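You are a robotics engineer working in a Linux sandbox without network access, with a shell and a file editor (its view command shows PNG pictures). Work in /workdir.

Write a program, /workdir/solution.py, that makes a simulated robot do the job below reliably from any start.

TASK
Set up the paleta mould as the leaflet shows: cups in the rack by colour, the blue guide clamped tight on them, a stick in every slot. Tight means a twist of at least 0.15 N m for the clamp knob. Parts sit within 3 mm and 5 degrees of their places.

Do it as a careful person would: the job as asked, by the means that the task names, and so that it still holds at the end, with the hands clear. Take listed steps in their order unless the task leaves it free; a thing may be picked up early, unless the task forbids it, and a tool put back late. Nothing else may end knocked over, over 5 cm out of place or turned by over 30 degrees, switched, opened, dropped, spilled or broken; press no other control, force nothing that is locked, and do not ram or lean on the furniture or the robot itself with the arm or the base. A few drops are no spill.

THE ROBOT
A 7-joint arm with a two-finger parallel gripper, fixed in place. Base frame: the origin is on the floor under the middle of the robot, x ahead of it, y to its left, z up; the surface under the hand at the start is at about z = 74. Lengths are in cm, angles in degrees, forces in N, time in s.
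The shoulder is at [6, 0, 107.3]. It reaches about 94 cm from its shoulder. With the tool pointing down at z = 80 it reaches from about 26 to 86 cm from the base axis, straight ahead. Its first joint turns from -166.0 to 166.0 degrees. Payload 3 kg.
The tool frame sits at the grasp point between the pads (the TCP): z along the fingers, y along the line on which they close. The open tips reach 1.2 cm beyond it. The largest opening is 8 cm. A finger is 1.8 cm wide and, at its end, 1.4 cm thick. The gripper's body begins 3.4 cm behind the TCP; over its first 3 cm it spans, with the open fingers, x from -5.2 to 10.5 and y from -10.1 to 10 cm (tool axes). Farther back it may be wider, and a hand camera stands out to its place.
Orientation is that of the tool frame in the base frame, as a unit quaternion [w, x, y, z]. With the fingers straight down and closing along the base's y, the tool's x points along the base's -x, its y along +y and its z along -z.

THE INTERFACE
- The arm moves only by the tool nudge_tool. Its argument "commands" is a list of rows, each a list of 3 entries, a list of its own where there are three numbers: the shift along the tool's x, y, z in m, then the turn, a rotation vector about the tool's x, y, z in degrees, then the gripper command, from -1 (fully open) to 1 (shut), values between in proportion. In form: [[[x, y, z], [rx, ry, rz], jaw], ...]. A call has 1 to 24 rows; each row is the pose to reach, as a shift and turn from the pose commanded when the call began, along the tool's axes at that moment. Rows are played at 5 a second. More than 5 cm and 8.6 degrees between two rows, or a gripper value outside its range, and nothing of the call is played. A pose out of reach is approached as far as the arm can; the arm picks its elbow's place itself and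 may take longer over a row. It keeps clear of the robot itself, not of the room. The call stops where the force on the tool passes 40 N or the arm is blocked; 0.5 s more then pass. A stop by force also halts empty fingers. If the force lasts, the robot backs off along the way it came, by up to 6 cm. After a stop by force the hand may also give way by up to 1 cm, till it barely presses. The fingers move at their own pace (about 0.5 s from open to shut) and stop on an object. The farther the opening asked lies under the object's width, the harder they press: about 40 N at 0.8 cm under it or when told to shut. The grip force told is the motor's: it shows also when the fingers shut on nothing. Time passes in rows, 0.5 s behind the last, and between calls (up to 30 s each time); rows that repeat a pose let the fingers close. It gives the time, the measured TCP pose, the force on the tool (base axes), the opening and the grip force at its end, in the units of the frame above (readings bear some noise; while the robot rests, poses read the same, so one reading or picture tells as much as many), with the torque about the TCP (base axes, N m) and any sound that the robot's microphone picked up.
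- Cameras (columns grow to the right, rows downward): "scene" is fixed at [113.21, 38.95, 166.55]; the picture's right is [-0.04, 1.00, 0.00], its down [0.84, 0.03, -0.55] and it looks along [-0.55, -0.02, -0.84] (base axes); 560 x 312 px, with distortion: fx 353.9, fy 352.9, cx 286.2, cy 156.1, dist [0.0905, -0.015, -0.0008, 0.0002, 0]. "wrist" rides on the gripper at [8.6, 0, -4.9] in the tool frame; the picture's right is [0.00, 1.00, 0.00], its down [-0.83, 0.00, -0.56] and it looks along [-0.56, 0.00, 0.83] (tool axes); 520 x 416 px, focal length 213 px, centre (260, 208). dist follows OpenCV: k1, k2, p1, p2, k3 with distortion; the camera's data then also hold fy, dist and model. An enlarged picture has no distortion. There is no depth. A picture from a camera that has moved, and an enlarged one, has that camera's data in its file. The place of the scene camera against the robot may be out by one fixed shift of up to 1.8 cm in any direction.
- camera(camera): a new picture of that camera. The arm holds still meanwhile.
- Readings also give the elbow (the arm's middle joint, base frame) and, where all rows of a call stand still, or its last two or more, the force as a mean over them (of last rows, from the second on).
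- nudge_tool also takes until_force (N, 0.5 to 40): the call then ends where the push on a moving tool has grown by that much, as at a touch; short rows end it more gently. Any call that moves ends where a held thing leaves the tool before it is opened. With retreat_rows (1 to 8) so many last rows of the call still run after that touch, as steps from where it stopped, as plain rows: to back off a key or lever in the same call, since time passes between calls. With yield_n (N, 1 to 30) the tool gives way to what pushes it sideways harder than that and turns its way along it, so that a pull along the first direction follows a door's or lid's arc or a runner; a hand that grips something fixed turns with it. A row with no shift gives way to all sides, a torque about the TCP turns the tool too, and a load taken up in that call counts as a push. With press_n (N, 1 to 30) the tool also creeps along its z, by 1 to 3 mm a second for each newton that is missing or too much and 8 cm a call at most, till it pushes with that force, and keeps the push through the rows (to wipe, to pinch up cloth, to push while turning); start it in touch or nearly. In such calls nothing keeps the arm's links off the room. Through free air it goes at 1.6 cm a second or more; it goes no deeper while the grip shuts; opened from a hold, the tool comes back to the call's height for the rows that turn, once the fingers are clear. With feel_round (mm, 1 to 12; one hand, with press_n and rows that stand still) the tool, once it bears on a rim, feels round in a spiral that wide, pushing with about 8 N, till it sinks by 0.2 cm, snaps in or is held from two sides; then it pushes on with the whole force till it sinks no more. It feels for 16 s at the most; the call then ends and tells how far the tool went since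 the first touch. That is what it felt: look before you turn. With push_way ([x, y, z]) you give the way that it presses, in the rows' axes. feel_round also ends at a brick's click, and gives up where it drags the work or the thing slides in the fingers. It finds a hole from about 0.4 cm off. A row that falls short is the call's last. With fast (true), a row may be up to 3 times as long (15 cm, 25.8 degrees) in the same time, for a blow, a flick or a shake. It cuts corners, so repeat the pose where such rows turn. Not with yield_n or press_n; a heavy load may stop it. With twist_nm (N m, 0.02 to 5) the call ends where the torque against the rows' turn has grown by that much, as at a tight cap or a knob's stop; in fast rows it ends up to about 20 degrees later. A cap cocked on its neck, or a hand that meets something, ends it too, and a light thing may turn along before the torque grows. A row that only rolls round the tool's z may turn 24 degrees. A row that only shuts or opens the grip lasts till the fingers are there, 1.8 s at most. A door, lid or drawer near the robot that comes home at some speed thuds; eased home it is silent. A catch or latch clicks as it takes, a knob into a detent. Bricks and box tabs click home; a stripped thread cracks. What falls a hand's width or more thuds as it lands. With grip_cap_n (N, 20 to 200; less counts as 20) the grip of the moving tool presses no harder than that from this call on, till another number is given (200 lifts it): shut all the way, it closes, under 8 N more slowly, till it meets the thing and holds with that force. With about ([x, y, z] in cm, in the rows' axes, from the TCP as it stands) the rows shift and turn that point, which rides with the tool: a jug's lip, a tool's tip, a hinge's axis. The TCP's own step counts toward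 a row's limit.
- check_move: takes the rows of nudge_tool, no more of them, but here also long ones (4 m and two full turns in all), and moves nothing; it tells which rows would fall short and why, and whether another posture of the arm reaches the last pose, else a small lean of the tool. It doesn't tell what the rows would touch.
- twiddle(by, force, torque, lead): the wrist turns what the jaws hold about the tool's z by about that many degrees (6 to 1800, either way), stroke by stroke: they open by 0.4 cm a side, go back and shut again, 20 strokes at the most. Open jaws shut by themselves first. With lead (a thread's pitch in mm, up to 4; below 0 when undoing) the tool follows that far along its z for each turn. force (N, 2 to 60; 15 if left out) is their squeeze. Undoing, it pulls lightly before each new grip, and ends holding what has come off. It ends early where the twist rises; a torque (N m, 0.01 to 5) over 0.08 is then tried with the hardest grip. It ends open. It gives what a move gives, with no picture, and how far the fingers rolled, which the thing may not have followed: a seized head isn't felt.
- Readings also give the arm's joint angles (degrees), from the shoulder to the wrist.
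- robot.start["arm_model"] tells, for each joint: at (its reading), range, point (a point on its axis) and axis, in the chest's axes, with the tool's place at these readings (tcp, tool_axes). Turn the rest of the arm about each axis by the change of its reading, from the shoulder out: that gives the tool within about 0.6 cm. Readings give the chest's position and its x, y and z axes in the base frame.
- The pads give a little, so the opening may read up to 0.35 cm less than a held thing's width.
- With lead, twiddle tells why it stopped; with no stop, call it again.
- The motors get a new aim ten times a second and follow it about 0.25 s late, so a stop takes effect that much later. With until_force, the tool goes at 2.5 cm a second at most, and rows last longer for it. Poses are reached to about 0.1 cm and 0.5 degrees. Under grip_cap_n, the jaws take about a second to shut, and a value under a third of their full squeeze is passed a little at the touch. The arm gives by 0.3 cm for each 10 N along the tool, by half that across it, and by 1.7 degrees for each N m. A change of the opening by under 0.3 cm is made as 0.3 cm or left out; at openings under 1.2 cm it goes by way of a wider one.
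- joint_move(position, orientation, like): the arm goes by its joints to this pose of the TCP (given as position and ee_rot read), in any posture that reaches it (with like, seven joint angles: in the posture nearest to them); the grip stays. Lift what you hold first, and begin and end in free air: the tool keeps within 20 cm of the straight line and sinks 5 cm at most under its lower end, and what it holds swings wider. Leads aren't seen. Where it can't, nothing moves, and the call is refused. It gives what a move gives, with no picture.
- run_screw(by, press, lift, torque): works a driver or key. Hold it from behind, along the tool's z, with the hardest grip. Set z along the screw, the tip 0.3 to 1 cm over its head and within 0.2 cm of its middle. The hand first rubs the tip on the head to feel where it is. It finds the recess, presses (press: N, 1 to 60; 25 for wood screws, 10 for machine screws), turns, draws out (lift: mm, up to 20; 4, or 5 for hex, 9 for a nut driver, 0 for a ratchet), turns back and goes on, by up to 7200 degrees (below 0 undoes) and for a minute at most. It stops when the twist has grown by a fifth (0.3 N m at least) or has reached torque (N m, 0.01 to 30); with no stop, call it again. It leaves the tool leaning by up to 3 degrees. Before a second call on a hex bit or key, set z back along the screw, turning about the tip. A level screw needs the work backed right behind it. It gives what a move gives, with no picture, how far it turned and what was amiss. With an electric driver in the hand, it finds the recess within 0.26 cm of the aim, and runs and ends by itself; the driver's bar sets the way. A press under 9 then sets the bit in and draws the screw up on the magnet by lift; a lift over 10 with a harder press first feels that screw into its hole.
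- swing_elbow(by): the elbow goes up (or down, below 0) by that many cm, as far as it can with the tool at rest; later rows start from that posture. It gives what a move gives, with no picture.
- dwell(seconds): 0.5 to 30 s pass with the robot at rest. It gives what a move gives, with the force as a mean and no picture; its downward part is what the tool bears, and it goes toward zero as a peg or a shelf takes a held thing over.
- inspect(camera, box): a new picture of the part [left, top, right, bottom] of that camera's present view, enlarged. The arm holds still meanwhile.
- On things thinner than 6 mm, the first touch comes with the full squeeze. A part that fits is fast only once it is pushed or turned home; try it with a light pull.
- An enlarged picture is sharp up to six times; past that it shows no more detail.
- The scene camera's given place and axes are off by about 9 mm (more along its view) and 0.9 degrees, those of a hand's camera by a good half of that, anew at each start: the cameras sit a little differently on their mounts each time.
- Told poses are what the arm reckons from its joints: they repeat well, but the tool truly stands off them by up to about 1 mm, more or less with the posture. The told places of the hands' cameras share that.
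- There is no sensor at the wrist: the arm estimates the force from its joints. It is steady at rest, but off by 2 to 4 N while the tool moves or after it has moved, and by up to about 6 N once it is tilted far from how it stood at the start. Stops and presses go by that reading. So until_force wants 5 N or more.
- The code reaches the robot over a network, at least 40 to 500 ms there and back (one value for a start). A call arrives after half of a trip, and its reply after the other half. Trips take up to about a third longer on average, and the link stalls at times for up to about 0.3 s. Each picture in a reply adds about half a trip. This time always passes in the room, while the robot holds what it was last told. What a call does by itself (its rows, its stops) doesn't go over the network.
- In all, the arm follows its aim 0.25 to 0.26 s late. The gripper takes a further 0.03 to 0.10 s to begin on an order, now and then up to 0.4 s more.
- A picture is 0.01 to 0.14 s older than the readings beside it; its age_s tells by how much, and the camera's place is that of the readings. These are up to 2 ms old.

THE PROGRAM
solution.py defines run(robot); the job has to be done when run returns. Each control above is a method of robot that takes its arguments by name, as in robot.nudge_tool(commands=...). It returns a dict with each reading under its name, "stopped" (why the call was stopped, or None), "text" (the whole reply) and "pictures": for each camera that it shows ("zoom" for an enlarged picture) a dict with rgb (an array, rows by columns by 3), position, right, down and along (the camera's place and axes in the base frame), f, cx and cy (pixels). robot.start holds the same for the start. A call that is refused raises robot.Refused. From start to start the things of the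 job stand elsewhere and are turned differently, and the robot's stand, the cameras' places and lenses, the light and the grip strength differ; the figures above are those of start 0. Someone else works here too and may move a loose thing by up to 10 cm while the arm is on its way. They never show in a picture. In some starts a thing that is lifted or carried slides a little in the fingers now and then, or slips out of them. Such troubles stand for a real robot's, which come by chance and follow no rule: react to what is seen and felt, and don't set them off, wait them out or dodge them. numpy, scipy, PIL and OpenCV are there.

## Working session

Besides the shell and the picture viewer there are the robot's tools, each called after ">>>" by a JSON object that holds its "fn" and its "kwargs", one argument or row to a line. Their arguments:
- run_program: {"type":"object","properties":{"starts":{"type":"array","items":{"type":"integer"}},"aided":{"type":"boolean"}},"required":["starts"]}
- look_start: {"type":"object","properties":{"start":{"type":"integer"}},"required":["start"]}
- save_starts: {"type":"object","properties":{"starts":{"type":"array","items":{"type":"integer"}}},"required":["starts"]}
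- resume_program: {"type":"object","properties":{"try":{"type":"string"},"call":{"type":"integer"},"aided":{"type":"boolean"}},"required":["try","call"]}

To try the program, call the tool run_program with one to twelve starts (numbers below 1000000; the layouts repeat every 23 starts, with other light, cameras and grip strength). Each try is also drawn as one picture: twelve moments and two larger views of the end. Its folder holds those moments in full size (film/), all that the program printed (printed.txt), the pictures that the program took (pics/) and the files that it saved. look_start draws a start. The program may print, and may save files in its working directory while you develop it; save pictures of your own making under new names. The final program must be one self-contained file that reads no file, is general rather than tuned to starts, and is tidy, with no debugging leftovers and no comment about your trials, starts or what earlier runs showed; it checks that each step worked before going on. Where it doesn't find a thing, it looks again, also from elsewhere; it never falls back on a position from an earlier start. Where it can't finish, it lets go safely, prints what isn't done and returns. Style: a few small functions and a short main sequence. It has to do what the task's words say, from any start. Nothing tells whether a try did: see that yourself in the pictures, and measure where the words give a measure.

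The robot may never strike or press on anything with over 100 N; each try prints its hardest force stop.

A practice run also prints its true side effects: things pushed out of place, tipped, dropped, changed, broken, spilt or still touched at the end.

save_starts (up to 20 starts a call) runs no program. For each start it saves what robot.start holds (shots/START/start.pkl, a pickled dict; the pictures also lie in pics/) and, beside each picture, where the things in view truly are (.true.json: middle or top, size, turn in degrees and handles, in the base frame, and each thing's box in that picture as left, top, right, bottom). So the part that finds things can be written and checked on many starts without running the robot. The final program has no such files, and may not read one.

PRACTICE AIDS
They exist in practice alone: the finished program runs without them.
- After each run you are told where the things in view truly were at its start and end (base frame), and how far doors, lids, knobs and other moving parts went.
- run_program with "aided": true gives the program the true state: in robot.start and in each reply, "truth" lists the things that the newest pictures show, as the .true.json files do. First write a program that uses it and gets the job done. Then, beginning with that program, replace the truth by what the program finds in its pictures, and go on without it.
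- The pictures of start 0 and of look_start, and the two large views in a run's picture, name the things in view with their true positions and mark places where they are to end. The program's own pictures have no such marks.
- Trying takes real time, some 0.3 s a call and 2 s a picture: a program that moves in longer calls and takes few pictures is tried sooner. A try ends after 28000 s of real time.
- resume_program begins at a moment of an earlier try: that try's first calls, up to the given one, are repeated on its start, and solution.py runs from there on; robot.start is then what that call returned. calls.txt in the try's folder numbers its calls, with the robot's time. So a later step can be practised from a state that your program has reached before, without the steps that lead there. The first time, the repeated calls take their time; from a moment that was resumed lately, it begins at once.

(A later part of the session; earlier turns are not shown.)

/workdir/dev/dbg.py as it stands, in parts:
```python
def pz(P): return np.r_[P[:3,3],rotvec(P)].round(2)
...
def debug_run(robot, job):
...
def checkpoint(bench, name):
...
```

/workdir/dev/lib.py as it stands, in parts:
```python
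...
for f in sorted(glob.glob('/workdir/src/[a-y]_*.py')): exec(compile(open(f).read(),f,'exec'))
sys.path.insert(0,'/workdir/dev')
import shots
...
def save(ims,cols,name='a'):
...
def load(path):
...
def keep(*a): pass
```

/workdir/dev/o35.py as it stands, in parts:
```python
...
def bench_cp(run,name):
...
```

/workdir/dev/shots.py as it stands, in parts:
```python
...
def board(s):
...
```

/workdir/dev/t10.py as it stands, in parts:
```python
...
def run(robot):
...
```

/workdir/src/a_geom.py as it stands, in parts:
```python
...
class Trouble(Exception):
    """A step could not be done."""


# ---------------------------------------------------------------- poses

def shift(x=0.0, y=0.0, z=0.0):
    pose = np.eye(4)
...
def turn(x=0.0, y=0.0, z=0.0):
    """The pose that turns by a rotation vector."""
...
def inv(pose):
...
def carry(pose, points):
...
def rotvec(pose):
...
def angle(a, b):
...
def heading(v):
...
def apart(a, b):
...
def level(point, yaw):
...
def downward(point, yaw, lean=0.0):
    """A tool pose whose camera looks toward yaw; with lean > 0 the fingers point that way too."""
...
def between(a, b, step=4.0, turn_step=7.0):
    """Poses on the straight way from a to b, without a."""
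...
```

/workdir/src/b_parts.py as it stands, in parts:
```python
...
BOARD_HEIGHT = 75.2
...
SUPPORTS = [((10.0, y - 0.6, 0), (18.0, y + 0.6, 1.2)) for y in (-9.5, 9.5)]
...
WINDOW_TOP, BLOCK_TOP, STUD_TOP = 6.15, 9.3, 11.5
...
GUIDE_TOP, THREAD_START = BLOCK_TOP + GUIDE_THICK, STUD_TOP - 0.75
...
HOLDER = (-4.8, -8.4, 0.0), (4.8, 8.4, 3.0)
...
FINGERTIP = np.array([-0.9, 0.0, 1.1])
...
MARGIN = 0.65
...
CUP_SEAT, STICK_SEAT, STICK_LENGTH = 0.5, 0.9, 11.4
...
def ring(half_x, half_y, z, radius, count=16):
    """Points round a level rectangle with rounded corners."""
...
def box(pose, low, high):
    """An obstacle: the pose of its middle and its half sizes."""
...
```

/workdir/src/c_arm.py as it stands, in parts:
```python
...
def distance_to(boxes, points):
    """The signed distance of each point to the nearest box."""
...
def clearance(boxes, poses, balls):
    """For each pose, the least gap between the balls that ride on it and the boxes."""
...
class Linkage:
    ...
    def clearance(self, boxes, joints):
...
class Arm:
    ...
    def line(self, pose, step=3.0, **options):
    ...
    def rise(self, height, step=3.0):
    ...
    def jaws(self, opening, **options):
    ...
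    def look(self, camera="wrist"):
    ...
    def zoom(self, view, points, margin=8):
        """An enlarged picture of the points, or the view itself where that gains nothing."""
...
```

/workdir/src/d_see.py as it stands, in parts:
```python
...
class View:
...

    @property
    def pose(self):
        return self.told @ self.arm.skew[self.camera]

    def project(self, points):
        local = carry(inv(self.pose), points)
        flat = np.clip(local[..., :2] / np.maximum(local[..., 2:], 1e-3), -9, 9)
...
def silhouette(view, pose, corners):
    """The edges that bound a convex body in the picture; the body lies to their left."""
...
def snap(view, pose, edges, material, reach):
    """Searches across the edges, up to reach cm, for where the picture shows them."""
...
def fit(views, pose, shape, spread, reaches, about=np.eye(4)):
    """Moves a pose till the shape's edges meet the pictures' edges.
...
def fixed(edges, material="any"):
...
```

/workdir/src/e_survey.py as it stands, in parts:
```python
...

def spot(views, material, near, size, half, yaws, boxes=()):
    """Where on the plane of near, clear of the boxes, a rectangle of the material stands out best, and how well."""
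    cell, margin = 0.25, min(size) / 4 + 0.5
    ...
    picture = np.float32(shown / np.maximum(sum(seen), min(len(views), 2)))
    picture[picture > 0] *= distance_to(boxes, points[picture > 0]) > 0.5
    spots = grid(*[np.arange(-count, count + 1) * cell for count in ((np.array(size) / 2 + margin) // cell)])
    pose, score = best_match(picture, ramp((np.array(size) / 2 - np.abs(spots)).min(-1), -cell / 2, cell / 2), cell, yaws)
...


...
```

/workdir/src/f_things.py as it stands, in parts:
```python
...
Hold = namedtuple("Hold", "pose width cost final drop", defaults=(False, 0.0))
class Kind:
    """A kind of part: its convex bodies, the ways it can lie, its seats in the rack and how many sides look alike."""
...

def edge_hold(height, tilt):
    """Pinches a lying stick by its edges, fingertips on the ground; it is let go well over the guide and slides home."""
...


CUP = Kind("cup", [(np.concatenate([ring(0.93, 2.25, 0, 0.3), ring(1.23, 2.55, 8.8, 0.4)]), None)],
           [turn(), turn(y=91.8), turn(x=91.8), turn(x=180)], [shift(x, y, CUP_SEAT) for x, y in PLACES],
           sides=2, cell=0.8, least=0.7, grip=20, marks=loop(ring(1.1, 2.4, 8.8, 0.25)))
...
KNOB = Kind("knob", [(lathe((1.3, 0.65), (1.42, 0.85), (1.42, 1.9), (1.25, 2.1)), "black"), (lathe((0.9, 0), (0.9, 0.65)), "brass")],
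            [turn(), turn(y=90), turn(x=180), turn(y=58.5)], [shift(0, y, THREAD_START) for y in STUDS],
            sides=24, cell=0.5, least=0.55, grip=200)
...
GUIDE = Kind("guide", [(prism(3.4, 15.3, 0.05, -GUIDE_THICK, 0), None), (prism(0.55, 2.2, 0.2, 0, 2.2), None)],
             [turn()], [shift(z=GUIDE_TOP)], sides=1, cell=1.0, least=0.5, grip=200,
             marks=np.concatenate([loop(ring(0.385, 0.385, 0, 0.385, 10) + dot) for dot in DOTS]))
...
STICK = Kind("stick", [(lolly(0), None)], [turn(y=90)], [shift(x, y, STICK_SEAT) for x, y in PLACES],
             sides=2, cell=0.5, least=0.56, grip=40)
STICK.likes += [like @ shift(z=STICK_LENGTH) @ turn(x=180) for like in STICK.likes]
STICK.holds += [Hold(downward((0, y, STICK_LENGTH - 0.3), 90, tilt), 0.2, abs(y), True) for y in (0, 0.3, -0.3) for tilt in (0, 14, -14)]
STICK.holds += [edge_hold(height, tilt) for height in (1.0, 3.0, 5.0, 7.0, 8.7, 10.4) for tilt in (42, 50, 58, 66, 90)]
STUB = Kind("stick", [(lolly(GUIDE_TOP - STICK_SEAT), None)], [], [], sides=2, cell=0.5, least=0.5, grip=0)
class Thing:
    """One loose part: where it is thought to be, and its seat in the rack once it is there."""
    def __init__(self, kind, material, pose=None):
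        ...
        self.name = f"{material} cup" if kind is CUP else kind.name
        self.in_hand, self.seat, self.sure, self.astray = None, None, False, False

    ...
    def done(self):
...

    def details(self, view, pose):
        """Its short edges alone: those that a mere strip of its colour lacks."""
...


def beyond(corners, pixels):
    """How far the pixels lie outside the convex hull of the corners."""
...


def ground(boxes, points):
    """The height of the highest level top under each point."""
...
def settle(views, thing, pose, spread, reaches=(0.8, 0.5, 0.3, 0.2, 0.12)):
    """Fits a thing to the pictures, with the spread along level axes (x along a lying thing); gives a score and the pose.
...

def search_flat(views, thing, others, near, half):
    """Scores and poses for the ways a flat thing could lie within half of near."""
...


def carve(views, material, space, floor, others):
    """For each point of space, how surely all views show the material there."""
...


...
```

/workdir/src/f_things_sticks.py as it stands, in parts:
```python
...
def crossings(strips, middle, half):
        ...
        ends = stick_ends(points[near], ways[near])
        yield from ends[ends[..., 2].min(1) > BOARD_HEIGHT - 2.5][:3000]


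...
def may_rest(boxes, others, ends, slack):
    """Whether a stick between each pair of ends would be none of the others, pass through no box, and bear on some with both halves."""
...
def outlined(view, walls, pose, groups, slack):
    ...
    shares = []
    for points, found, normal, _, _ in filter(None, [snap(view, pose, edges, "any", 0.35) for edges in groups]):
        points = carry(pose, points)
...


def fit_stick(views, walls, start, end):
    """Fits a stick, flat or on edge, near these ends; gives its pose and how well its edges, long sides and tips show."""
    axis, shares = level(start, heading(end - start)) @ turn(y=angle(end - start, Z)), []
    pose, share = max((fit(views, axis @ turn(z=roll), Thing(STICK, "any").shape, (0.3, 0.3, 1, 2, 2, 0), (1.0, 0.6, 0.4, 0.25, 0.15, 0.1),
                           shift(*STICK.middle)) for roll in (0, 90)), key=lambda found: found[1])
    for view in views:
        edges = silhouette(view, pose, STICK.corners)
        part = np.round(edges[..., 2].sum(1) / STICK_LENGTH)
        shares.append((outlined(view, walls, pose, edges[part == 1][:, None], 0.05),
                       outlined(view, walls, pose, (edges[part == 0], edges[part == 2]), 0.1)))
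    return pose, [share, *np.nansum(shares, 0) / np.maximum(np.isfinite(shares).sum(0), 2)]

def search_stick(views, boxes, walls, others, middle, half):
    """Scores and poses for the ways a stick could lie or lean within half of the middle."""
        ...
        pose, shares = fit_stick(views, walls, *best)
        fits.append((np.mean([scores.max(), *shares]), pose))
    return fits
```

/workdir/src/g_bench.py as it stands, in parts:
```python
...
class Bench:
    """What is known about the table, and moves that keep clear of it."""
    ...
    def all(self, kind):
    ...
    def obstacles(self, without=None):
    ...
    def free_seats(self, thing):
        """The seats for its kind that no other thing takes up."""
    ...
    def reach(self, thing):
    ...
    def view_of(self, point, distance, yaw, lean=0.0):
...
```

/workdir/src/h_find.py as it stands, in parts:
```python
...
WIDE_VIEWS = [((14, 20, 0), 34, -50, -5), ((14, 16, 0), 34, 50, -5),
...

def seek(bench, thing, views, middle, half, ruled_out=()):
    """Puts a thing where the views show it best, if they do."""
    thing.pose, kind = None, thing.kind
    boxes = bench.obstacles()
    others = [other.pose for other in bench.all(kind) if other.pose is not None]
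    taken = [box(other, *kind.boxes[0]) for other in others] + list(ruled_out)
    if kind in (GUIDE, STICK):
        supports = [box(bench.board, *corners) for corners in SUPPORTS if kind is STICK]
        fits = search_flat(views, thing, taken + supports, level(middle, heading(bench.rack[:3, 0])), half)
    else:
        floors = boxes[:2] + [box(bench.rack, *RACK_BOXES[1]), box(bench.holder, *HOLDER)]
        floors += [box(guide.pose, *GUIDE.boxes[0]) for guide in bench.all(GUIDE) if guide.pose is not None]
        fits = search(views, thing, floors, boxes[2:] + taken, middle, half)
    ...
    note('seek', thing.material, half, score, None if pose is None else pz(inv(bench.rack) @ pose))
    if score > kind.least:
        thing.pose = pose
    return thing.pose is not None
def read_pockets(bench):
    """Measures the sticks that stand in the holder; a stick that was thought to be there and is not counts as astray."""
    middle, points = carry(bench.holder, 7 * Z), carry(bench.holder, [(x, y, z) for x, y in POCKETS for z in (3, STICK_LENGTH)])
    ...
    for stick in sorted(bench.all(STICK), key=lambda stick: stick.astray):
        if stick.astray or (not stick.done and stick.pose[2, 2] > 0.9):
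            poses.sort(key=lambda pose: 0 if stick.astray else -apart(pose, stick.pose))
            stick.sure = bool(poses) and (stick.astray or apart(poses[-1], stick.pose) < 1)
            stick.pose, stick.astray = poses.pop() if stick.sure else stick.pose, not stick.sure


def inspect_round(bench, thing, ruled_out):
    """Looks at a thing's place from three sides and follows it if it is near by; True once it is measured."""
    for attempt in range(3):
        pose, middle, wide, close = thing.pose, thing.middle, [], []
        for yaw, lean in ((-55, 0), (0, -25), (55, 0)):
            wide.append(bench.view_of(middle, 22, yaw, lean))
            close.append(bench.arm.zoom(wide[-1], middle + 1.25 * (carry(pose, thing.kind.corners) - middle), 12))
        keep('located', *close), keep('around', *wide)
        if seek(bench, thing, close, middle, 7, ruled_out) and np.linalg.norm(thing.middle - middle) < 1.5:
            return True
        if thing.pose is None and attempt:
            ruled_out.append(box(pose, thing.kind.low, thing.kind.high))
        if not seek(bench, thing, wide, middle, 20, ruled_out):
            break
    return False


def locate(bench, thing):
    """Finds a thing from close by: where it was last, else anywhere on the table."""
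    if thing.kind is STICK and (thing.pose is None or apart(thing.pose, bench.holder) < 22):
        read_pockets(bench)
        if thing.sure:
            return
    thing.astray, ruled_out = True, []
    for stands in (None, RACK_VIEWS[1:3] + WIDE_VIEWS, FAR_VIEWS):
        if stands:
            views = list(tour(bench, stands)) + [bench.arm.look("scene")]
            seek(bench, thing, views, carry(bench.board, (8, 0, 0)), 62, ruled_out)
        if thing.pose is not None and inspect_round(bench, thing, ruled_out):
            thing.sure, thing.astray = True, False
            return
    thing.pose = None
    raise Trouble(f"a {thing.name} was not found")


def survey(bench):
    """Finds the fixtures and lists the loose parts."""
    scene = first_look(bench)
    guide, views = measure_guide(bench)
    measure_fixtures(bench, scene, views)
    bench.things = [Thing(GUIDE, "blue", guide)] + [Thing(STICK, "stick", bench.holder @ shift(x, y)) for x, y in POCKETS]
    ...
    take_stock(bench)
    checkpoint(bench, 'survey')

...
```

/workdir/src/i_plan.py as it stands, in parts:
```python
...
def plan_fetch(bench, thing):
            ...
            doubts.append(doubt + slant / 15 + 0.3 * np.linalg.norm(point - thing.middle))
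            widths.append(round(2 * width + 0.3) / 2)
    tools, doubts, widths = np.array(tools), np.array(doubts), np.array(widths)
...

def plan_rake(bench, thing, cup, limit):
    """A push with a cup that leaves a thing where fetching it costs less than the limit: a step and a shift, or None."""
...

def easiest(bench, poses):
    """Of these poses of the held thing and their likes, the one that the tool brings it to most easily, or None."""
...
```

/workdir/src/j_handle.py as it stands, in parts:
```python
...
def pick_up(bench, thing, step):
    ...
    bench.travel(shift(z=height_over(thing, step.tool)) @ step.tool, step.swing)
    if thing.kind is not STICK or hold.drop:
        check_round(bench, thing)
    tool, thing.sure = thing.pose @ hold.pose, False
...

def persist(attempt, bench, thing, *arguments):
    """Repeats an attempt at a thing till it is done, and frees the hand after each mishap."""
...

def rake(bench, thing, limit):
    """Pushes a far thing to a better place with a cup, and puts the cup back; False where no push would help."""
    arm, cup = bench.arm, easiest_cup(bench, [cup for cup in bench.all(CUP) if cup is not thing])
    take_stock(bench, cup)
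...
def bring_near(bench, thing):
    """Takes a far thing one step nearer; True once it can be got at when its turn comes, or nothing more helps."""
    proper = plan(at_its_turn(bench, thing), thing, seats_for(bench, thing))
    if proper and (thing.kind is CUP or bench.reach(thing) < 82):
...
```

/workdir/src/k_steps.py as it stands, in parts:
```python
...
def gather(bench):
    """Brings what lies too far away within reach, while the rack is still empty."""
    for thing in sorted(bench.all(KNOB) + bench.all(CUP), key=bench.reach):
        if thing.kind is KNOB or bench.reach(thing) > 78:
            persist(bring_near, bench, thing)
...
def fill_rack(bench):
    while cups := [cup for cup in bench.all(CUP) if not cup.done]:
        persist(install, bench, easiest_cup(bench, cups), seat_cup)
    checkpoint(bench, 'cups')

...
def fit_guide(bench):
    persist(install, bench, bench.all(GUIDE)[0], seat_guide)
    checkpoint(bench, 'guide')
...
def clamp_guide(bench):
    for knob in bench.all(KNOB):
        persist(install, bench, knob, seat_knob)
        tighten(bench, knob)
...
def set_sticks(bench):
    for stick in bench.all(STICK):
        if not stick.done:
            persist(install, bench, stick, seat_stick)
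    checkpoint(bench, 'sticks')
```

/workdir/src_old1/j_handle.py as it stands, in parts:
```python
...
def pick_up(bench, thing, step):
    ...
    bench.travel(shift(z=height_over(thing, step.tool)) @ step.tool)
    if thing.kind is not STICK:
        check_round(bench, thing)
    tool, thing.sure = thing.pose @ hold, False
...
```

```bash
cd /workdir && mv src/f_things_sticks.py src/f_u_sticks.py && python3 - <<'EOF'
import sys; sys.path.insert(0,'/workdir/dev'); from ed import *
sub('f_u_sticks',"BOARD_HEIGHT - 2.5][:3000]","BOARD_HEIGHT - 2.5]")
between('f_things','def edge_hold(','CUP = Kind(','''def low_holds(yaw, width, ground):
    """Pinches of a lying stick, fingertips on the ground; it is let go well over the guide and slides home."""
    for height, tilt, level_ in itertools.product((1.0, 3.0, 5.0, 7.0, 8.7, 10.4), (42, 50, 58, 66, 90), (13.2, 17.0)):
        final = tilt < 70 and level_ - height < 7.3
        if final or level_ < 14:
            yield Hold(downward((*ground, height), yaw, tilt) @ shift(*-FINGERTIP), width,
                       abs(tilt - 50) / 40 + abs(height - 9) / 8 + level_ / 13, final, level_ - height)


''')
between('f_things','STICK.holds += [edge_hold(','STUB = ','''STICK.holds += [Hold(downward((0, 0, STICK_LENGTH - 0.4), yaw, tilt), width, 2.0, True, 1.0)
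                for yaw, width in ((0, 1.0), (90, 0.2)) for tilt in (0, 14, 28, -14, -28)]
STICK.holds += [*low_holds(0, 1.0, (0.1, 0)), *low_holds(90, 0.2, (0, 0.4))]
''')
sub('f_things',"sides=2, cell=0.5, least=0.56, grip=40)","sides=2, cell=0.5, least=0.6, grip=40)")
between('f_things','    def details(self','def beyond(','\n')
between('f_things','def search_flat(','def carve(','''def search_guide(views, guide, near, half):
    """Scores and poses for the ways the guide could lie within half of near."""
    fits = []
    for height in (-0.4, 0.8, 2.0, 3.8, 7.0, GUIDE_TOP, 12.3):
        pose, score = spot(views, "blue", shift(z=BOARD_HEIGHT + height - near[2, 3]) @ near, (6.8, 30.6), half + 17, np.arange(-90, 90, 3))
        if score > 0.12:
            score, pose = settle(views, guide, pose, (0.6, 0.6, 0.8, 5, 5, 5), (1.0, 0.8, 0.5, 0.3, 0.2, 0.12))
            fits.append(((score + fit(views, pose, fixed(GUIDE.marks, "dark"), [0.01] * 6, [0.12])[1]) / 2, pose))
    return fits


''')
sub('e_survey',"def spot(views, material, near, size, half, yaws, boxes=()):","def spot(views, material, near, size, half, yaws):")
sub('e_survey',"Where on the plane of near, clear of the boxes, a rectangle","Where on the plane of near a rectangle")
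sub('e_survey',"    picture[picture > 0] *= distance_to(boxes, points[picture > 0]) > 0.5\n","")
between('h_find','def seek(','    else:\n        floors','''def seek(bench, thing, views, middle, half, ruled_out=()):
    """Puts a thing where the views show it best, if they do; in a wide search, a faint stick is lead enough."""
    thing.pose, kind = None, thing.kind
    boxes = bench.obstacles()
    others = [other.pose for other in bench.all(kind) if other.pose is not None]
    taken = [box(other, *kind.boxes[0]) for other in others] + list(ruled_out)
    if kind is GUIDE:
        fits = search_guide(views, thing, level(middle, heading(bench.rack[:3, 0])), half)
    elif kind is STICK:
        walls = [box(bench.holder, *HOLDER), box(bench.rack, (-4.5, -15.3, 0), (4.5, 15.3, 10))]
        fits = search_stick(views, boxes, walls, taken + [box(bench.board, *corners) for corners in SUPPORTS], middle, half)
''')
sub('h_find',"    if score > kind.least:\n","    if score > kind.least - 0.2 * (kind is STICK and half > 10):\n")
sub('h_find','''a stick that was thought to be there and is not counts as astray."""''','''one that should be there and is not is astray. Gives the views."""''')
sub('h_find',"not stick.sure\n\n\ndef inspect_round","not stick.sure\n    return views\n\n\ndef inspect_round")
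between('h_find','def inspect_round(','def survey(','''def inspect_round(bench, thing, ruled_out):
    """Looks at a thing's place from several sides and follows it if it is near by; True once it is measured."""
    origin, wide = thing.middle, []
    for attempt in range(4):
        pose, middle, wide, close = thing.pose, thing.middle, wide[:4], []
        frame = ring(8, 8, 0, 8) if thing.kind is STICK else 1.25 * (carry(pose, thing.kind.corners) - middle)
        for yaw, lean in ((-55, 0), (0, -25), (55, 0), (140, 0))[:3 + (thing.kind is STICK)]:
            wide.append(bench.view_of(middle, 22, yaw, lean))
            close.append(bench.arm.zoom(wide[-1], middle + frame, 12))
        keep('located', *close), keep('around', *wide[-len(close):])
        if seek(bench, thing, close, middle, 7, ruled_out):
            if np.linalg.norm(thing.middle - middle) < 1.5:
                return True
            if thing.kind is STICK:
                continue
        elif attempt:
            ruled_out.append(box(pose, thing.kind.low, thing.kind.high))
        if not seek(bench, thing, wide, origin, 20, ruled_out):
            break
    return False


def locate(bench, thing):
    """Finds a thing from close by: where it was last, else anywhere on the table."""
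    lead = thing.pose
    if thing.kind is STICK and (lead is None or (apart(lead, bench.holder) < 22 and (thing.astray or lead[2, 2] > 0.9))):
        views = read_pockets(bench)
        if thing.sure:
            return
        if not seek(bench, thing, views, carry(bench.holder, 3 * Z), 10):
            thing.pose = lead
    thing.astray, ruled_out = True, []
    for stands in (None, RACK_VIEWS[1:3] + WIDE_VIEWS, FAR_VIEWS):
        if stands:
            views = list(tour(bench, stands)) + [bench.arm.look("scene")]
            seek(bench, thing, views, carry(bench.board, (8, 0, 0)), 62, ruled_out)
        if thing.pose is not None and inspect_round(bench, thing, ruled_out):
            thing.sure, thing.astray = True, False
            return
    thing.pose = lead
    raise Lost(f"a {thing.name} was not found")


''')
sub('a_geom','''    """A step could not be done."""
''','''    """A step could not be done."""


class Lost(Trouble):
    """A thing was not found."""
''')
sub('j_handle',"    if thing.kind is not STICK or hold.drop:\n        check_round","    if thing.kind is not STICK:\n        check_round")
EOF
grep -n "details\|edge_hold\|search_flat" src/*.py
cat > dev/o51.py <<'EOF'
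exec(open('/workdir/dev/lib.py').read())
import time
def note(*a): global LAST; LAST=a
def mkbench(L,standing):
    b=Bench.__new__(Bench); b.board,b.rack,b.leaflet,b.holder=L['board'],L['rack'],L['leaflet'],L['holder']; b.held=None
    kinds={k.name:k for k in (CUP,KNOB,GUIDE,STICK)}
    b.things=[Thing(kinds[k],m,p) for k,m,p,d in L['things'] if k!='stick']+[Thing(STICK,'stick',p) for p in standing]
    return b
if __name__=='__main__':
  P=pickle.load(open('/workdir/dev/stickposes.pkl','rb')); run=sys.argv[1]
  L=load(f'/workdir/runs/{run}/log.pkl')
  for k,c in enumerate(L['cases']):
    if c['truth']['tilt']<10: continue
    lying=[t for t in c['all'] if t['tilt']>10]; d=lambda p,t: np.linalg.norm(carry(p,STICK.middle)-t['centre'])
    old=[p for (r,j),p in P.items() if r==run and j<k and min(d(p,t) for t in lying)<1 and d(p,c['truth'])>0.7]
    b=mkbench(L,c['standing']+old); s=Thing(STICK,'stick'); b.things.append(s); out=[]
    jobs=[(L['located'][4*k:4*k+4],np.array(c['truth']['centre']),7),(L['around'][4*k:4*k+4],c['spot'],20)]
    if k in (2,7): jobs.append((L['tour'][8*(k==7):][:8],carry(b.board,(8,0,0)),62))
    for V,m,h in jobs:
        t=time.time(); ok=seek(b,s,V,m,h); out.append('%.2f %s %.0fs'%(LAST[3],'d=%.1f/%.1f'%(d(s.pose,c['truth']),min(d(s.pose,t) for t in lying)) if ok else '-',time.time()-t))
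    print(run[:3],k,' | '.join(out))
EOF
python3 dev/o51.py 036_start21 > /tmp/a & python3 dev/o51.py 037_start18 > /tmp/b; wait; cat /tmp/a /tmp/b
```

```text
036 0 0.90 d=0.2/0.2 3s | 0.92 d=0.2/0.2 6s
036 1 0.74 d=0.1/0.1 3s | 0.83 d=8.4/0.3 5s
036 2 0.75 d=0.2/0.2 2s | 0.69 d=18.2/0.3 5s | 0.66 d=0.1/0.1 13s
036 3 0.72 d=0.2/0.2 3s | 0.59 d=25.6/6.9 5s
036 4 0.76 d=0.1/0.1 3s | 0.55 d=9.9/0.7 6s
036 5 0.78 d=0.2/0.2 4s | 0.67 d=23.3/7.0 6s
036 6 0.63 d=0.1/0.1 3s | 0.65 d=0.1/0.1 4s
037 0 0.92 d=0.1/0.1 2s | 0.97 d=0.1/0.1 4s
037 1 0.50 - 3s | 0.55 d=0.8/0.8 5s
037 2 0.75 d=0.0/0.0 2s | 0.69 d=0.1/0.1 5s | 0.67 d=0.1/0.1 12s
037 3 0.74 d=0.2/0.2 4s | 0.62 d=25.5/6.5 5s
037 4 0.86 d=0.1/0.1 2s | 0.87 d=0.1/0.1 7s
037 5 0.81 d=0.2/0.2 4s | 0.72 d=0.2/0.2 5s
037 6 0.91 d=1.5/0.1 4s | 0.92 d=1.5/0.2 6s
037 7 0.79 d=0.2/0.2 3s | 0.85 d=15.3/0.2 5s | 0.59 d=15.3/0.2 12s
```

```bash
cd /workdir && python3 - <<'EOF'
import sys; sys.path.insert(0,'/workdir/dev'); from ed import *
sub('f_u_sticks',"        fits.append((np.mean([scores.max(), *shares]), pose))\n    return fits\n","""        fits.append((np.mean([scores.max(), *shares]), pose))
    return [(score, pose) for score, pose in fits if may_rest(boxes, others, carry(pose, [[0 * Z, STICK_LENGTH * Z]]), 0.25)[0]]
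""")
s=open('/workdir/dev/o51.py').read()
s=s.replace("""    print(run[:3],k""","""    b.things.append(Thing(STICK,'stick',P[run,k])); seek(b,s,*jobs[0]); out.append('false %.2f %s'%(LAST[3],LAST[4]))
    print(run[:3],k""")
open('/workdir/dev/o51.py','w').write(s)
EOF
python3 dev/o51.py 036_start21 > /tmp/a & python3 dev/o51.py 037_start18 > /tmp/b; wait; cat /tmp/a /tmp/b | tr -s ' ' | cut -c1-130
```

```text
036 0 0.90 d=0.2/0.2 3s | 0.92 d=0.2/0.2 6s | false 0.39 [-3.67 21.36 2.03 68.83 69.32 69.63]
036 1 0.74 d=0.1/0.1 3s | 0.63 d=20.6/17.2 5s | false 0.42 [-4.04 21.99 3.17 0.35 91.65 -0.45]
036 2 0.75 d=0.2/0.2 2s | 0.64 d=0.1/0.1 5s | 0.66 d=0.1/0.1 12s | false 0.49 [-2.96 3.13 0.33 -0.17 0.42 0. ]
036 3 0.72 d=0.2/0.2 3s | 0.59 d=25.6/6.9 5s | false 0.47 [-2.2 38.12 0.54 90.2 0.15 0.22]
036 4 0.76 d=0.1/0.1 3s | 0.45 d=15.7/5.3 6s | false 0.47 [-6.18 22.02 3. 0.48 89.38 -0.47]
036 5 0.78 d=0.2/0.2 4s | 0.67 d=23.3/7.0 6s | false 0.45 [ 1.85 28.22 4.32 141.63 3.02 -108.65]
036 6 0.63 d=0.1/0.1 2s | 0.65 d=0.1/0.1 4s | false 0.52 [ 2.35 -9.23 0.43 0.01 0.3 -0.02]
037 0 0.92 d=0.1/0.1 3s | 0.97 d=0.1/0.1 4s | false 0.48 [ -3.63 -12.24 9.48 1.33 -121.24 -131.82]
037 1 0.50 - 3s | 0.53 d=0.3/0.3 5s | false 0.50 [ 5.47 15.62 -0.07 69.59 -69.29 -69.01]
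037 2 0.75 d=0.0/0.0 2s | 0.69 d=0.1/0.1 5s | 0.67 d=0.1/0.1 12s | false 0.26 [ 0.22 8.09 6.33 48.1 34.75 -101.29]
037 3 0.74 d=0.2/0.2 4s | 0.62 d=25.5/6.5 5s | false 0.45 [-1.27 38.59 0.06 76.83 -1.47 -1.78]
037 4 0.86 d=0.1/0.1 2s | 0.87 d=0.1/0.1 6s | false 0.45 [-13.68 15.58 -0.85 -4.39 74.22 6.31]
037 5 0.81 d=0.2/0.2 3s | 0.72 d=0.2/0.2 5s | false 0.39 [-1.29 38.15 0.56 93.19 0.06 -0.05]
037 6 0.91 d=1.5/0.1 4s | 0.92 d=1.5/0.2 6s | false 0.91 [ -2.63 16.15 0.36 -93.62 51.39 91.53]
037 7 0.79 d=0.2/0.2 3s | 0.85 d=15.3/0.2 5s | 0.59 d=15.3/0.2 11s | false 0.37 [ -4.73 26.97 9.44 67.65 150.82 25.68]
```

```bash
cd /workdir && cat > dev/o52.py <<'EOF'
__name__='x'; exec(open('/workdir/dev/o51.py').read())
P=pickle.load(open('/workdir/dev/stickposes.pkl','rb')); L=load('/workdir/runs/037_start18/log.pkl'); k=1; c=L['cases'][k]
b=mkbench(L,c['standing']); walls=[box(b.holder,*HOLDER)]; V=L['located'][4*k:4*k+4]; p=P['037_start18',k]
pose,sh=fit_stick(V,walls,*carry(p,[0*Z,STICK_LENGTH*Z])); print(sh,pz(inv(b.holder)@pose),carry(pose,STICK.middle),c['truth'])
ims=[]
for v in V:
    im=v.rgb.copy(); e=silhouette(v,pose,STICK.corners); m=snap(v,pose,e,'any',0.35)
    for q in m[1]: cv2.circle(im,tuple(np.round(q).astype(int)),1,(255,0,0),-1)
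    ims.append(cv2.resize(im,(400,320)))
save(ims[:3],3)
EOF
python3 dev/o52.py
```

```text
[np.float32(0.3372133), np.float64(0.24056603773584906), np.float64(0.48214285714285715)] [-9.18 -7.2   3.27  1.29 91.45 -1.28] [35.17 51.23 78.33] {'name': 'paleta stick', 'centre': [35.1, 51.2, 78.3], 'size': [1.0, 0.2, 11.4], 'yaw': 135.0, 'tilt': 90, 'foot_top_z': [78.2, 78.4]}
```

View /workdir/v/a.png

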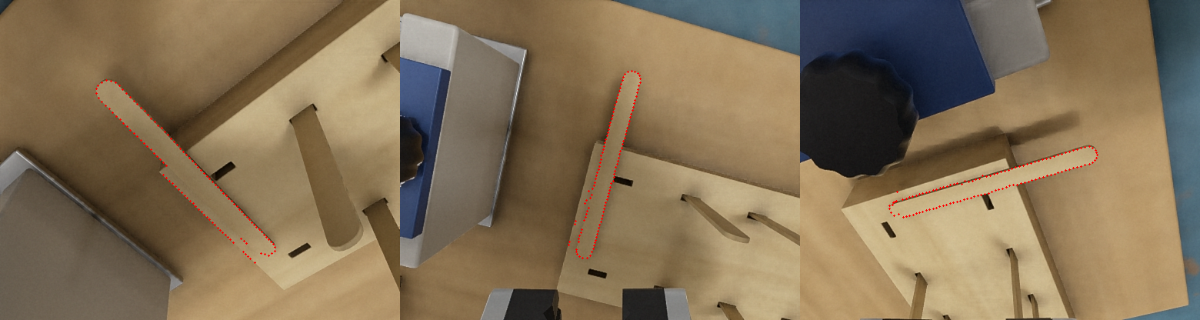

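```bash
cd /workdir && python3 - <<'EOF'
import sys; sys.path.insert(0,'/workdir/dev'); from ed import *
between('f_u_sticks',"    axis, shares = level(start","    for view in views:\n        edges = sil",'''    axis, shape, shares = level(start, heading(end - start)) @ turn(y=angle(end - start, Z)), Thing(STICK, "any").shape, []
    slid = [fit(views, axis @ turn(z=roll), shape, (0, 0, 1, 0, 0, 0), (1.0, 0.6, 0.4))[0] for roll in (0, 90)]
    pose, share = max((fit(views, pose, shape, (0.2, 0.2, 0.4, 1.5, 1.5, 0), (0.25, 0.2, 0.15, 0.12, 0.1), shift(*STICK.middle))
                       for pose in slid), key=lambda found: found[1])
''')
sub('f_u_sticks','edges, "any", 0.35)','edges, "any", 0.26)')
sub('f_u_sticks','edges[part == 1][:, None], 0.05)','edges[part == 1][:, None], 0.04)')
sub('f_u_sticks','edges[part == 2]), 0.1)','edges[part == 2]), 0.08)')
sub('f_things',"sides=2, cell=0.5, least=0.6, grip=40)","sides=2, cell=0.5, least=0.55, grip=40)")
sub('h_find',"kind.least - 0.2 * (kind","kind.least - 0.15 * (kind")
EOF
python3 dev/o51.py 036_start21 > /tmp/a & python3 dev/o51.py 037_start18 > /tmp/b; wait; cat /tmp/a /tmp/b | tr -s ' ' | sed 's/ [0-9]*s//g; s/\[.*//' | cut -c1-130
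```

```text
036 0 0.90 d=0.2/0.2 | 0.88 d=0.2/0.2 | false 0.43 
036 1 0.72 d=0.1/0.1 | 0.63 d=20.6/17.2 | false 0.52 
036 2 0.79 d=0.2/0.2 | 0.80 d=0.1/0.1 | 0.63 d=0.1/0.1 | false 0.55 
036 3 0.72 d=0.2/0.2 | 0.59 d=25.6/6.9 | false 0.37 
036 4 0.69 d=0.1/0.1 | 0.45 d=15.7/5.3 | false 0.45 
036 5 0.75 d=0.2/0.2 | 0.67 d=23.3/7.0 | false 0.43 
036 6 0.78 d=0.1/0.1 | 0.69 d=0.1/0.1 | false 0.52 
037 0 0.92 d=0.1/0.1 | 0.96 d=0.1/0.1 | false 0.45 
037 1 0.74 d=0.2/0.2 | 0.57 d=0.3/0.3 | false 0.52 
037 2 0.86 d=0.0/0.0 | 0.69 d=0.1/0.1 | 0.70 d=0.1/0.1 | false 0.47 
037 3 0.73 d=0.2/0.2 | 0.62 d=25.5/6.5 | false 0.53 
037 4 0.86 d=0.1/0.1 | 0.86 d=0.1/0.1 | false 0.42 
037 5 0.78 d=0.2/0.2 | 0.69 d=0.2/0.2 | false 0.37 
037 6 0.91 d=1.5/0.1 | 0.91 d=1.5/0.2 | false 0.91 
037 7 0.76 d=0.2/0.2 | 0.83 d=15.3/0.2 | 0.60 d=15.3/0.2 | false 0.41 
```

```bash
cd /workdir && python3 - <<'EOF'
import sys; sys.path.insert(0,'/workdir/dev'); from ed import *
sub('f_things',"sides=2, cell=0.5, least=0.55, grip=40)","sides=2, cell=0.5, least=0.6, grip=40)")
sub('h_find',"kind.least - 0.15 * (kind","kind.least - 0.18 * (kind")
EOF
cat dev/o35.py | head -20; cat > dev/o53.py <<'EOF'
exec(open('/workdir/dev/o35.py').read().split("if __name__")[0])
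import time
def scen(run,N,seed=0):
    b=bench_cp(run,'knobs'); rng=np.random.default_rng(seed); S=b.all(STICK)
    for s,seat in zip(S[1:],rng.permutation(8)): s.seat=STICK.seats[seat]; s.pose=b.rack@s.seat
    s=S[0]; boxes=b.obstacles(s); n=0
    while n<N:
        p=carry(b.board,(rng.uniform(-13,15),rng.uniform(-12,42),0)); p[2]=ground(boxes,p); yaw=heading(b.rack[:3,0])+rng.choice([0,90,rng.uniform(0,180)])+rng.normal()*8
        edge=rng.random()<(0.5 if p[2]>84 else 0.05)
        s.pose=level(p+(0,0,0.5 if edge else 0.1),yaw)@turn(y=90)@turn(z=90*edge)@shift(z=-STICK_LENGTH/2)
        if clearance(boxes,[shift(z=0.05)@s.pose],STICK.balls)[0]<0 or 78.5<p[2]<85 or p[2]>85.5: continue
        n+=1; yield b,s,edge
if __name__=='__main__':
  for run in sys.argv[1:]:
    res=[]; t=time.time()
    for b,s,edge in scen(run,25):
        st=plan(b,s,seats_for(b,s)); res.append('-' if st is None else 'D' if st.seat is not None else 'r')
        if st is None: print('   ',carry(inv(b.rack),s.middle).round(1),round(heading(inv(b.rack)[:3,:3]@s.pose[:3,2])),edge,round(b.reach(s)))
    print(run,''.join(res),'%.1f s each'%((time.time()-t)/25))
EOF
python3 dev/o53.py 034_start8 029_start9 > /tmp/a 2>&1 & python3 dev/o53.py 034_start0 028_start14 > /tmp/b 2>&1; wait; cat /tmp/a /tmp/b
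```

```text
import sys,re; sys.path.insert(0,'/workdir/dev')
from lib import *
import lib
K={k.name:k for k in (CUP,KNOB,GUIDE,STICK)}
def bench_cp(run,name):
    D=pickle.load(open(f'runs/{run}/{name}.cp','rb'))
    arm=Arm.__new__(Arm); arm.__dict__.update(D['arm']); arm.linkage=Linkage(D['start'])
    b=Bench.__new__(Bench); b.__dict__.update(D['bench']); b.arm,b.held,b.hold,b.things=arm,None,None,[]
    b.board=D['bench'].get('board',b.rack)
    for d in D['things']:
        t=Thing(K[d['kind']],d['material']); old=d.pop('done',None); t.__dict__.update(d,kind=K[d['kind']]); b.things.append(t)
        if old: t.seat=min(t.kind.seats,key=lambda s:apart(b.rack@s,t.pose))
    return b
if __name__=='__main__':
  lib.note=lambda *a:print('   ',*[round(x,2) if isinstance(x,float) else x for x in a])
  for run in sys.argv[1:]:
    b=bench_cp(run,'survey'); L=load(f'runs/{run}/log.pkl'); print(run)
    knobs=b.all(KNOB)
    for k in knobs: k.pose=None
    for k in knobs+[Thing(KNOB,'knob')]: seek(b,k,L['wide'][-9:-3],carry(b.board,(15,18,0)),32)
    [ 9.7 37.5  0.1] 104 False 83
    [14.4 39.9  0.1] 91 False 88
    [13.9  8.1  0.1] 10 False 77
    [13.7 38.2  0.1] 143 False 87
    [ 2.7 19.4  0.1] 3 False 69
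    [-4.  31.1  0.1] 84 False 68
034_start8 -DrrrDDr-rrD-DrDr-D-DrrD- 0.2 s each
    [-3.4 -4.  10.5] 6 True 54
    [14.8 39.6  0.1] 91 False 87
    [14.1 37.9  0.1] 143 False 85
    [ 3.  19.1  0.1] 3 False 66
029_start9 rDrrrrD-Dr-rrDrDrDr-D-rDr 0.2 s each
    [ 2.8 19.2  0.1] 3 False 65
034_start0 rDrrrDDrrDrDrDrDrrD-rDrrD 0.2 s each
    [ 2.8 19.4  0.1] 3 False 63
    [-3.9 31.2  0.1] 84 False 62
028_start14 DDrDDDrrDDrDrDrDrDD-DDrD- 0.2 s each
```

```bash
cd /workdir && python3 - <<'EOF'
import sys; sys.path.insert(0,'/workdir/dev'); from ed import *
between('i_plan','def plan_rake(','def easiest(','''def slides(bench, thing, ways, lengths):
    """The headings and lengths by which a thing could slide freely, each with the bench and the thing as they would then stand."""
    moved, trial, boxes = copy.copy(thing), copy.copy(bench), bench.obstacles(thing)
    trial.things = [moved if other is thing else other for other in bench.things]
    for way, length in itertools.product(heading(bench.board[:3, 0]) + ways, lengths):
        moved.pose = shift(*carry(turn(z=way), length * X)) @ thing.pose
        if clearance(boxes, shift(z=0.3) @ between(thing.pose, moved.pose, 1), thing.kind.balls).min() > -0.1:
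            yield way, length, trial, moved


def plan_rake(bench, thing, cup, limit):
    """A push with a cup that leaves a thing where fetching it costs less than the limit: a step and a shift, or None."""
    pushes = []
    for way, length, trial, moved in slides(bench, thing, np.arange(84, 277, 8), (2, 3.5, 6, 9, 13, 18)):
        cost = min(fetch_costs(trial, moved))
        if cost < limit:
            pushes += [(2 * cost + push.cost + length / 8, push, travel) for push, travel in sweeps(bench, thing, cup, way, length)]
    return cheapest(pushes)


def plan_drag(bench, stick):
    """A tool pose with the shut fingertips on a stick, and a shift that brings it to where a hold reaches it; or None."""
    tools = np.array([downward(carry(stick.pose, height * Z), yaw, -lean) @ shift(*-FINGERTIP)
                      for height in (0.7, 3, 5.7, 8.4, 10.7) for yaw in range(0, 360, 15) for lean in (10, 25, 40)])
    here, pulls = strain(bench, stick, tools, -2 * MARGIN), []
    tools, here = tools[np.isfinite(here)], here[np.isfinite(here)]
    for _, length, trial, moved in slides(bench, stick, np.arange(0, 360, 15), (2, 4, 7, 11, 16) * bool(len(tools))):
        step, travel = plan(trial, moved, STICK.seats[3:5]), moved.middle - stick.middle
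        if step:
            costs = here + sum(strain(bench, stick, shift(*travel * share) @ tools, -2 * MARGIN) for share in (0.33, 0.67, 1)) / 3
            pulls.append((step.cost + costs.min() + length / 5, tools[costs.argmin()], travel))
    return cheapest(pulls)


def cheapest(options):
    """Of tuples that begin with a cost, the rest of the cheapest; None where none is finite."""
    best = min(options, key=lambda option: option[0], default=[np.inf])
    return best[1:] if np.isfinite(best[0]) else None


''')
between('j_handle','def persist(','def rake(','''def persist(attempt, bench, *arguments):
    """Repeats an attempt till it reports success, and frees the hand after each mishap."""
    patience = 25
    for _ in range(80):
        try:
            if attempt(bench, *arguments):
                return
        except Trouble as trouble:
            note('TROUBLE', trouble, pz(inv(bench.rack) @ bench.arm.pose), bench.arm.width)
            patience -= 9 if isinstance(trouble, Lost) else 1
            if patience < 0:
                raise
            recover(bench)
    raise Trouble("a step did not come to its end")


def next_of(bench, things):
    """The thing that is easiest to bring to its seat; a fallen stick goes first, unless standing ones are in its way."""
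    def cost(thing):
        fallen = thing.kind is STICK and thing.pose[2, 2] < 0.9
        step = plan(bench, thing, seats_for(bench, thing), direct=not fallen)
        return 200 * thing.lost - 100 * (fallen and (step or thing.middle[2] > BOARD_HEIGHT + BLOCK_TOP)) + (step.cost if step else 50)
    return things[0] if len(things) == 1 else min(things, key=cost)


def drag(bench, stick):
    """Slides a stick into the open under the shut fingertips."""
    arm, found = bench.arm, plan_drag(bench, stick)
    stick.sure = False
    if found is None:
        raise Trouble("a stick is out of reach")
    tool, travel = found
    note('DRAG', pz(inv(bench.rack) @ stick.pose), pz(inv(bench.rack) @ tool), travel @ bench.rack[:3, :3])
    arm.jaws(0)
    bench.travel(shift(z=height_over(stick, tool)) @ tool)
    descend(arm, tool, 6, 0.4)
    arm.line(shift(*travel) @ arm.pose, 0.8, press_n=8, push_way=(-arm.pose[2, :3]).tolist())
    stick.pose = shift(*travel) @ stick.pose
    arm.rise(4)


def install(bench, things, put_in):
    """Takes one of the things one step toward its seat; True once all are seen to be home."""
    take_stock(bench)
    if all(thing.done for thing in things):
        return True
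    thing = next_of(bench, [thing for thing in things if not thing.done])
    take_stock(bench, thing)
    seats = seats_for(bench, thing)
    thing.seat = next((seat for seat in seats if sits(bench, thing, seat)), None)
    if thing.done:
        return False
    step = plan(bench, thing, seats) or (None if thing.kind is STICK else plan_fetch(bench, thing))
    if step is None and thing.kind is STICK:
        drag(bench, thing)
        return False
    if step is None:
        thing.sure = False
        raise Trouble(f"the {thing.name} is out of reach")
    note('plan', thing.name, round(step.cost, 2), pz(inv(bench.rack) @ thing.pose), 'hold', pz(step.hold.pose), step.hold.width, 'stop', step.stop is None or pz(inv(bench.rack) @ step.stop))
    pick_up(bench, thing, step)
    if step.seat is not None:
        put_in(bench, step.seat)
    elif step.stop is not None:
        set_down(bench, step.stop)
    else:
        put_aside(bench)
    return False


''')
EOF
cat > /tmp/t.py <<'EOF'
__name__='x'; exec(open('/workdir/dev/o53.py').read())
for run in sys.argv[1:]:
    for b,s,edge in scen(run,40):
        if plan(b,s,seats_for(b,s)) is None:
            t=time.time(); f=plan_drag(b,s)
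            print(run,carry(inv(b.rack),s.middle).round(1),round(heading(inv(b.rack)[:3,:3]@s.pose[:3,2])),edge,round(b.reach(s)),f and (f[1]@b.rack[:3,:3]).round(1),'%.0fs'%(time.time()-t))
EOF
python3 /tmp/t.py 034_start8 > /tmp/a 2>&1 & python3 /tmp/t.py 029_start9 034_start0 > /tmp/b 2>&1; wait; cat /tmp/a /tmp/b
```

```text
034_start8 [ 9.7 37.5  0.1] 104 False 83 [-8.1 13.8  0. ] 10s
034_start8 [14.4 39.9  0.1] 91 False 88 None 14s
034_start8 [13.9  8.1  0.1] 10 False 77 None 0s
034_start8 [13.7 38.2  0.1] 143 False 87 [-6.8  1.8  0. ] 14s
034_start8 [ 2.7 19.4  0.1] 3 False 69 [-4. -0.  0.] 12s
034_start8 [-4.  31.1  0.1] 84 False 68 [-4. -0.  0.] 23s
034_start8 [-1.1 19.8  0.1] 6 False 66 [-1.9  0.5  0. ] 9s
034_start8 [14.7 38.1  0.1] 88 False 88 [-2.8 -2.8  0. ] 15s
034_start8 [-4.3 26.7  0.1] 78 False 66 [-3.5  2.   0. ] 23s
034_start8 [10.  19.8  0.5] 83 True 76 [ 6.8 -1.8  0. ] 19s
034_start8 [ 3.4 -1.6 10.5] 16 True 66 [-3.9 -1.1  0. ] 15s
034_start8 [12.5 32.6  0.1] 93 False 83 [-1.4 -1.4  0. ] 18s
029_start9 [-3.4 -4.  10.5] 6 True 54 [-1.  -1.7  0. ] 26s
029_start9 [14.8 39.6  0.1] 91 False 87 [-1.9 -0.5  0. ] 23s
029_start9 [14.1 37.9  0.1] 143 False 85 [-6.8  1.8  0. ] 17s
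029_start9 [ 3.  19.1  0.1] 3 False 66 [-4.  0.  0.] 13s
029_start9 [-3.7 30.9  0.1] 84 False 67 [-3.9  1.   0. ] 22s
029_start9 [-0.9 19.6  0.1] 6 False 63 [-1.9  0.5  0. ] 10s
029_start9 [-4.  26.6  0.1] 78 False 64 [-3.5  2.   0. ] 24s
029_start9 [10.3 19.5  0.5] 83 True 73 [-1.8 -6.8  0. ] 21s
034_start0 [ 2.8 19.2  0.1] 3 False 65 [ 1.4 -1.4  0. ] 14s
034_start0 [-4.  30.9  0.1] 84 False 64 [-3.5  2.   0. ] 23s
034_start0 [-1.1 19.6  0.1] 6 False 61 [-16.   -0.1   0. ] 10s
034_start0 [-4.2 26.6  0.1] 78 False 61 [-3.5  2.   0. ] 24s
034_start0 [10.1 19.6  0.5] 83 True 72 [-1.8 -6.8  0. ] 21s
```

```bash
cd /workdir && python3 - <<'EOF'
import sys; sys.path.insert(0,'/workdir/dev'); from ed import *
sub('i_plan',"plan(trial, moved, STICK.seats[3:5])","plan(trial, moved, bench.free_seats(stick)[:2])")
between('i_plan',"    tools = np.array([downward(carry(stick.pose","    here, pulls",'''    tools = np.array([downward(carry(stick.pose, height * Z), yaw, -lean) @ shift(*side * Y - FINGERTIP) for height in (0.7, 3, 5.7, 8.4, 10.7)
                      for yaw in range(0, 360, 20) for lean in (10, 25, 40) for side in (-0.7, 0.7)])
''')
sub('j_handle','''    def cost(thing):
        fallen''','''    def cost(thing):
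        if thing.lost:
            return 99
        fallen''')
sub('j_handle',"return 200 * thing.lost - 100 * (fallen and (step or thing.middle[2] > BOARD_HEIGHT + BLOCK_TOP)) + (step.cost if step else 50)",
"return (step.cost if step else 50) - 99 * (fallen and (step is not None or thing.middle[2] > BOARD_HEIGHT + BLOCK_TOP))")
sub('j_handle',"fallen = thing.kind is STICK and thing.pose[2, 2] < 0.9\n        step = plan(bench, thing, seats_for(bench, thing), direct=not fallen)","step = plan(bench, thing, seats_for(bench, thing), direct=not thing.fallen)")
sub('j_handle',"99 * (fallen and","99 * (thing.fallen and")
sub('j_handle',"    pick_up(bench, thing, step)\n    if step.seat is not None:","    for other in things:\n        other.sure &= not other.fallen\n    pick_up(bench, thing, step)\n    if step.seat is not None:")
sub('j_handle',"easiest_cup(bench, [cup","next_of(bench, [cup")
sub('j_handle',"    proper = plan(at_its_turn","    take_stock(bench, thing)\n    proper = plan(at_its_turn")
sub('f_things',"self.in_hand, self.seat, self.sure, self.astray = None, None, False, False","self.in_hand = self.seat = None\n        self.sure = self.astray = self.lost = False")
sub('f_things','''    @property
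    def middle(self):''','''    @property
    def fallen(self):
        return self.kind is STICK and self.pose[2, 2] < 0.99

    @property
    def middle(self):''')
sub('h_find',"(not stick.done and stick.pose[2, 2] > 0.9)","not (stick.done or stick.fallen or stick.lost)")
sub('h_find',"""    if thing.kind is STICK and (lead is None or (apart(lead, bench.holder) < 22 and (thing.astray or lead[2, 2] > 0.9))):
""","""    thing.astray, thing.lost = thing.astray or thing.lost, False
    if thing.kind is STICK and apart(lead, bench.holder) < 22 and (thing.astray or not thing.fallen):
""")
sub('h_find',"    thing.pose = lead\n    raise Lost","    thing.pose, thing.astray, thing.lost = lead, False, True\n    raise Lost")
sub('h_find',"    take_stock(bench)\n    checkpoint(bench, 'survey')","    checkpoint(bench, 'survey')")
sub('h_find',"            locate(bench, thing)\n","            locate(bench, thing)\n    return True\n")
sub('k_steps',"""    for thing in sorted(bench.all(KNOB) + bench.all(CUP), key=bench.reach):
""","""    persist(take_stock, bench)
    for thing in sorted((thing for thing in bench.all(KNOB) + bench.all(CUP) if not thing.lost), key=bench.reach):
""")
between('k_steps',"    while cups :=","    checkpoint(bench, 'cups')","    persist(install, bench, bench.all(CUP), seat_cup)\n")
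sub('k_steps',"bench.all(GUIDE)[0], seat_guide","bench.all(GUIDE), seat_guide")
sub('k_steps',"persist(install, bench, knob, seat_knob)","persist(install, bench, [knob], seat_knob)")
between('k_steps',"    for stick in bench.all(STICK):","    checkpoint(bench, 'sticks')","    persist(install, bench, bench.all(STICK), seat_stick)\n")
# widen the jaws for a slanted pinch; an upright knob is not taken for a tilted one
sub('i_plan',"widths.append(round(2 * width + 0.3) / 2)","widths.append(min(round(2 * width + 0.3 + 1.8 * np.tan(np.radians(slant))) / 2, 8 - 2 * MARGIN))")
EOF
grep -n "def holding" -A2 src/j_handle.py; cat > dev/t11.py <<'EOF'

_approach = approach
DROPS = {}
def approach(bench, seat, height, spots=()):
    stick, arm = bench.held, bench.arm
    if stick.kind is STICK and id(stick) not in DROPS:
        DROPS[id(stick)] = 1
        rng = np.random.default_rng(SEED + len(DROPS))
        goal = shift(z=GUIDE_TOP - STICK_SEAT + 4) @ easiest(bench, [bench.rack @ seat]) @ inv(stick.in_hand)
        start = shift(z=goal[2, 3] - arm.pose[2, 3]) @ arm.pose
        way = between(start, goal, 4.0)
        n = int(round(max(rng.uniform(-0.2, 1), 0) * len(way)))
        if n == 0:
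            arm.line(shift(*rng.uniform(-1, 1, 2), rng.uniform(1, 8)) @ arm.pose)
            arm.jaws(1.5)
        else:
            arm.line(start)
            steps = [inv(arm.pose) @ p for p in way[:n + 1]]
            rows = [[(s[:3, 3] / 100).tolist(), rotvec(s).tolist(), 1 if i < n - 1 else 0.6] for i, s in enumerate(steps)]
            arm.note(arm.robot.nudge_tool(commands=rows)); arm.opening = 1.6
        arm.width = 0
        raise Trouble('TEST DROP %d/%d' % (n, len(way)))
    return _approach(bench, seat, height, spots)

def job(bench):
    set_sticks(bench)
    bench.arm.rise(12)

def run(robot):
    debug_run(robot, job)
SEED = 10
EOF
dev/mk t11 runs/034_start21/knobs.cp
```

```text
33:def holding(bench):
34-    return bench.held is not None and bench.arm.width > max(bench.hold.width - 1.2, bench.hold.width / 3)
35-
call 510
```

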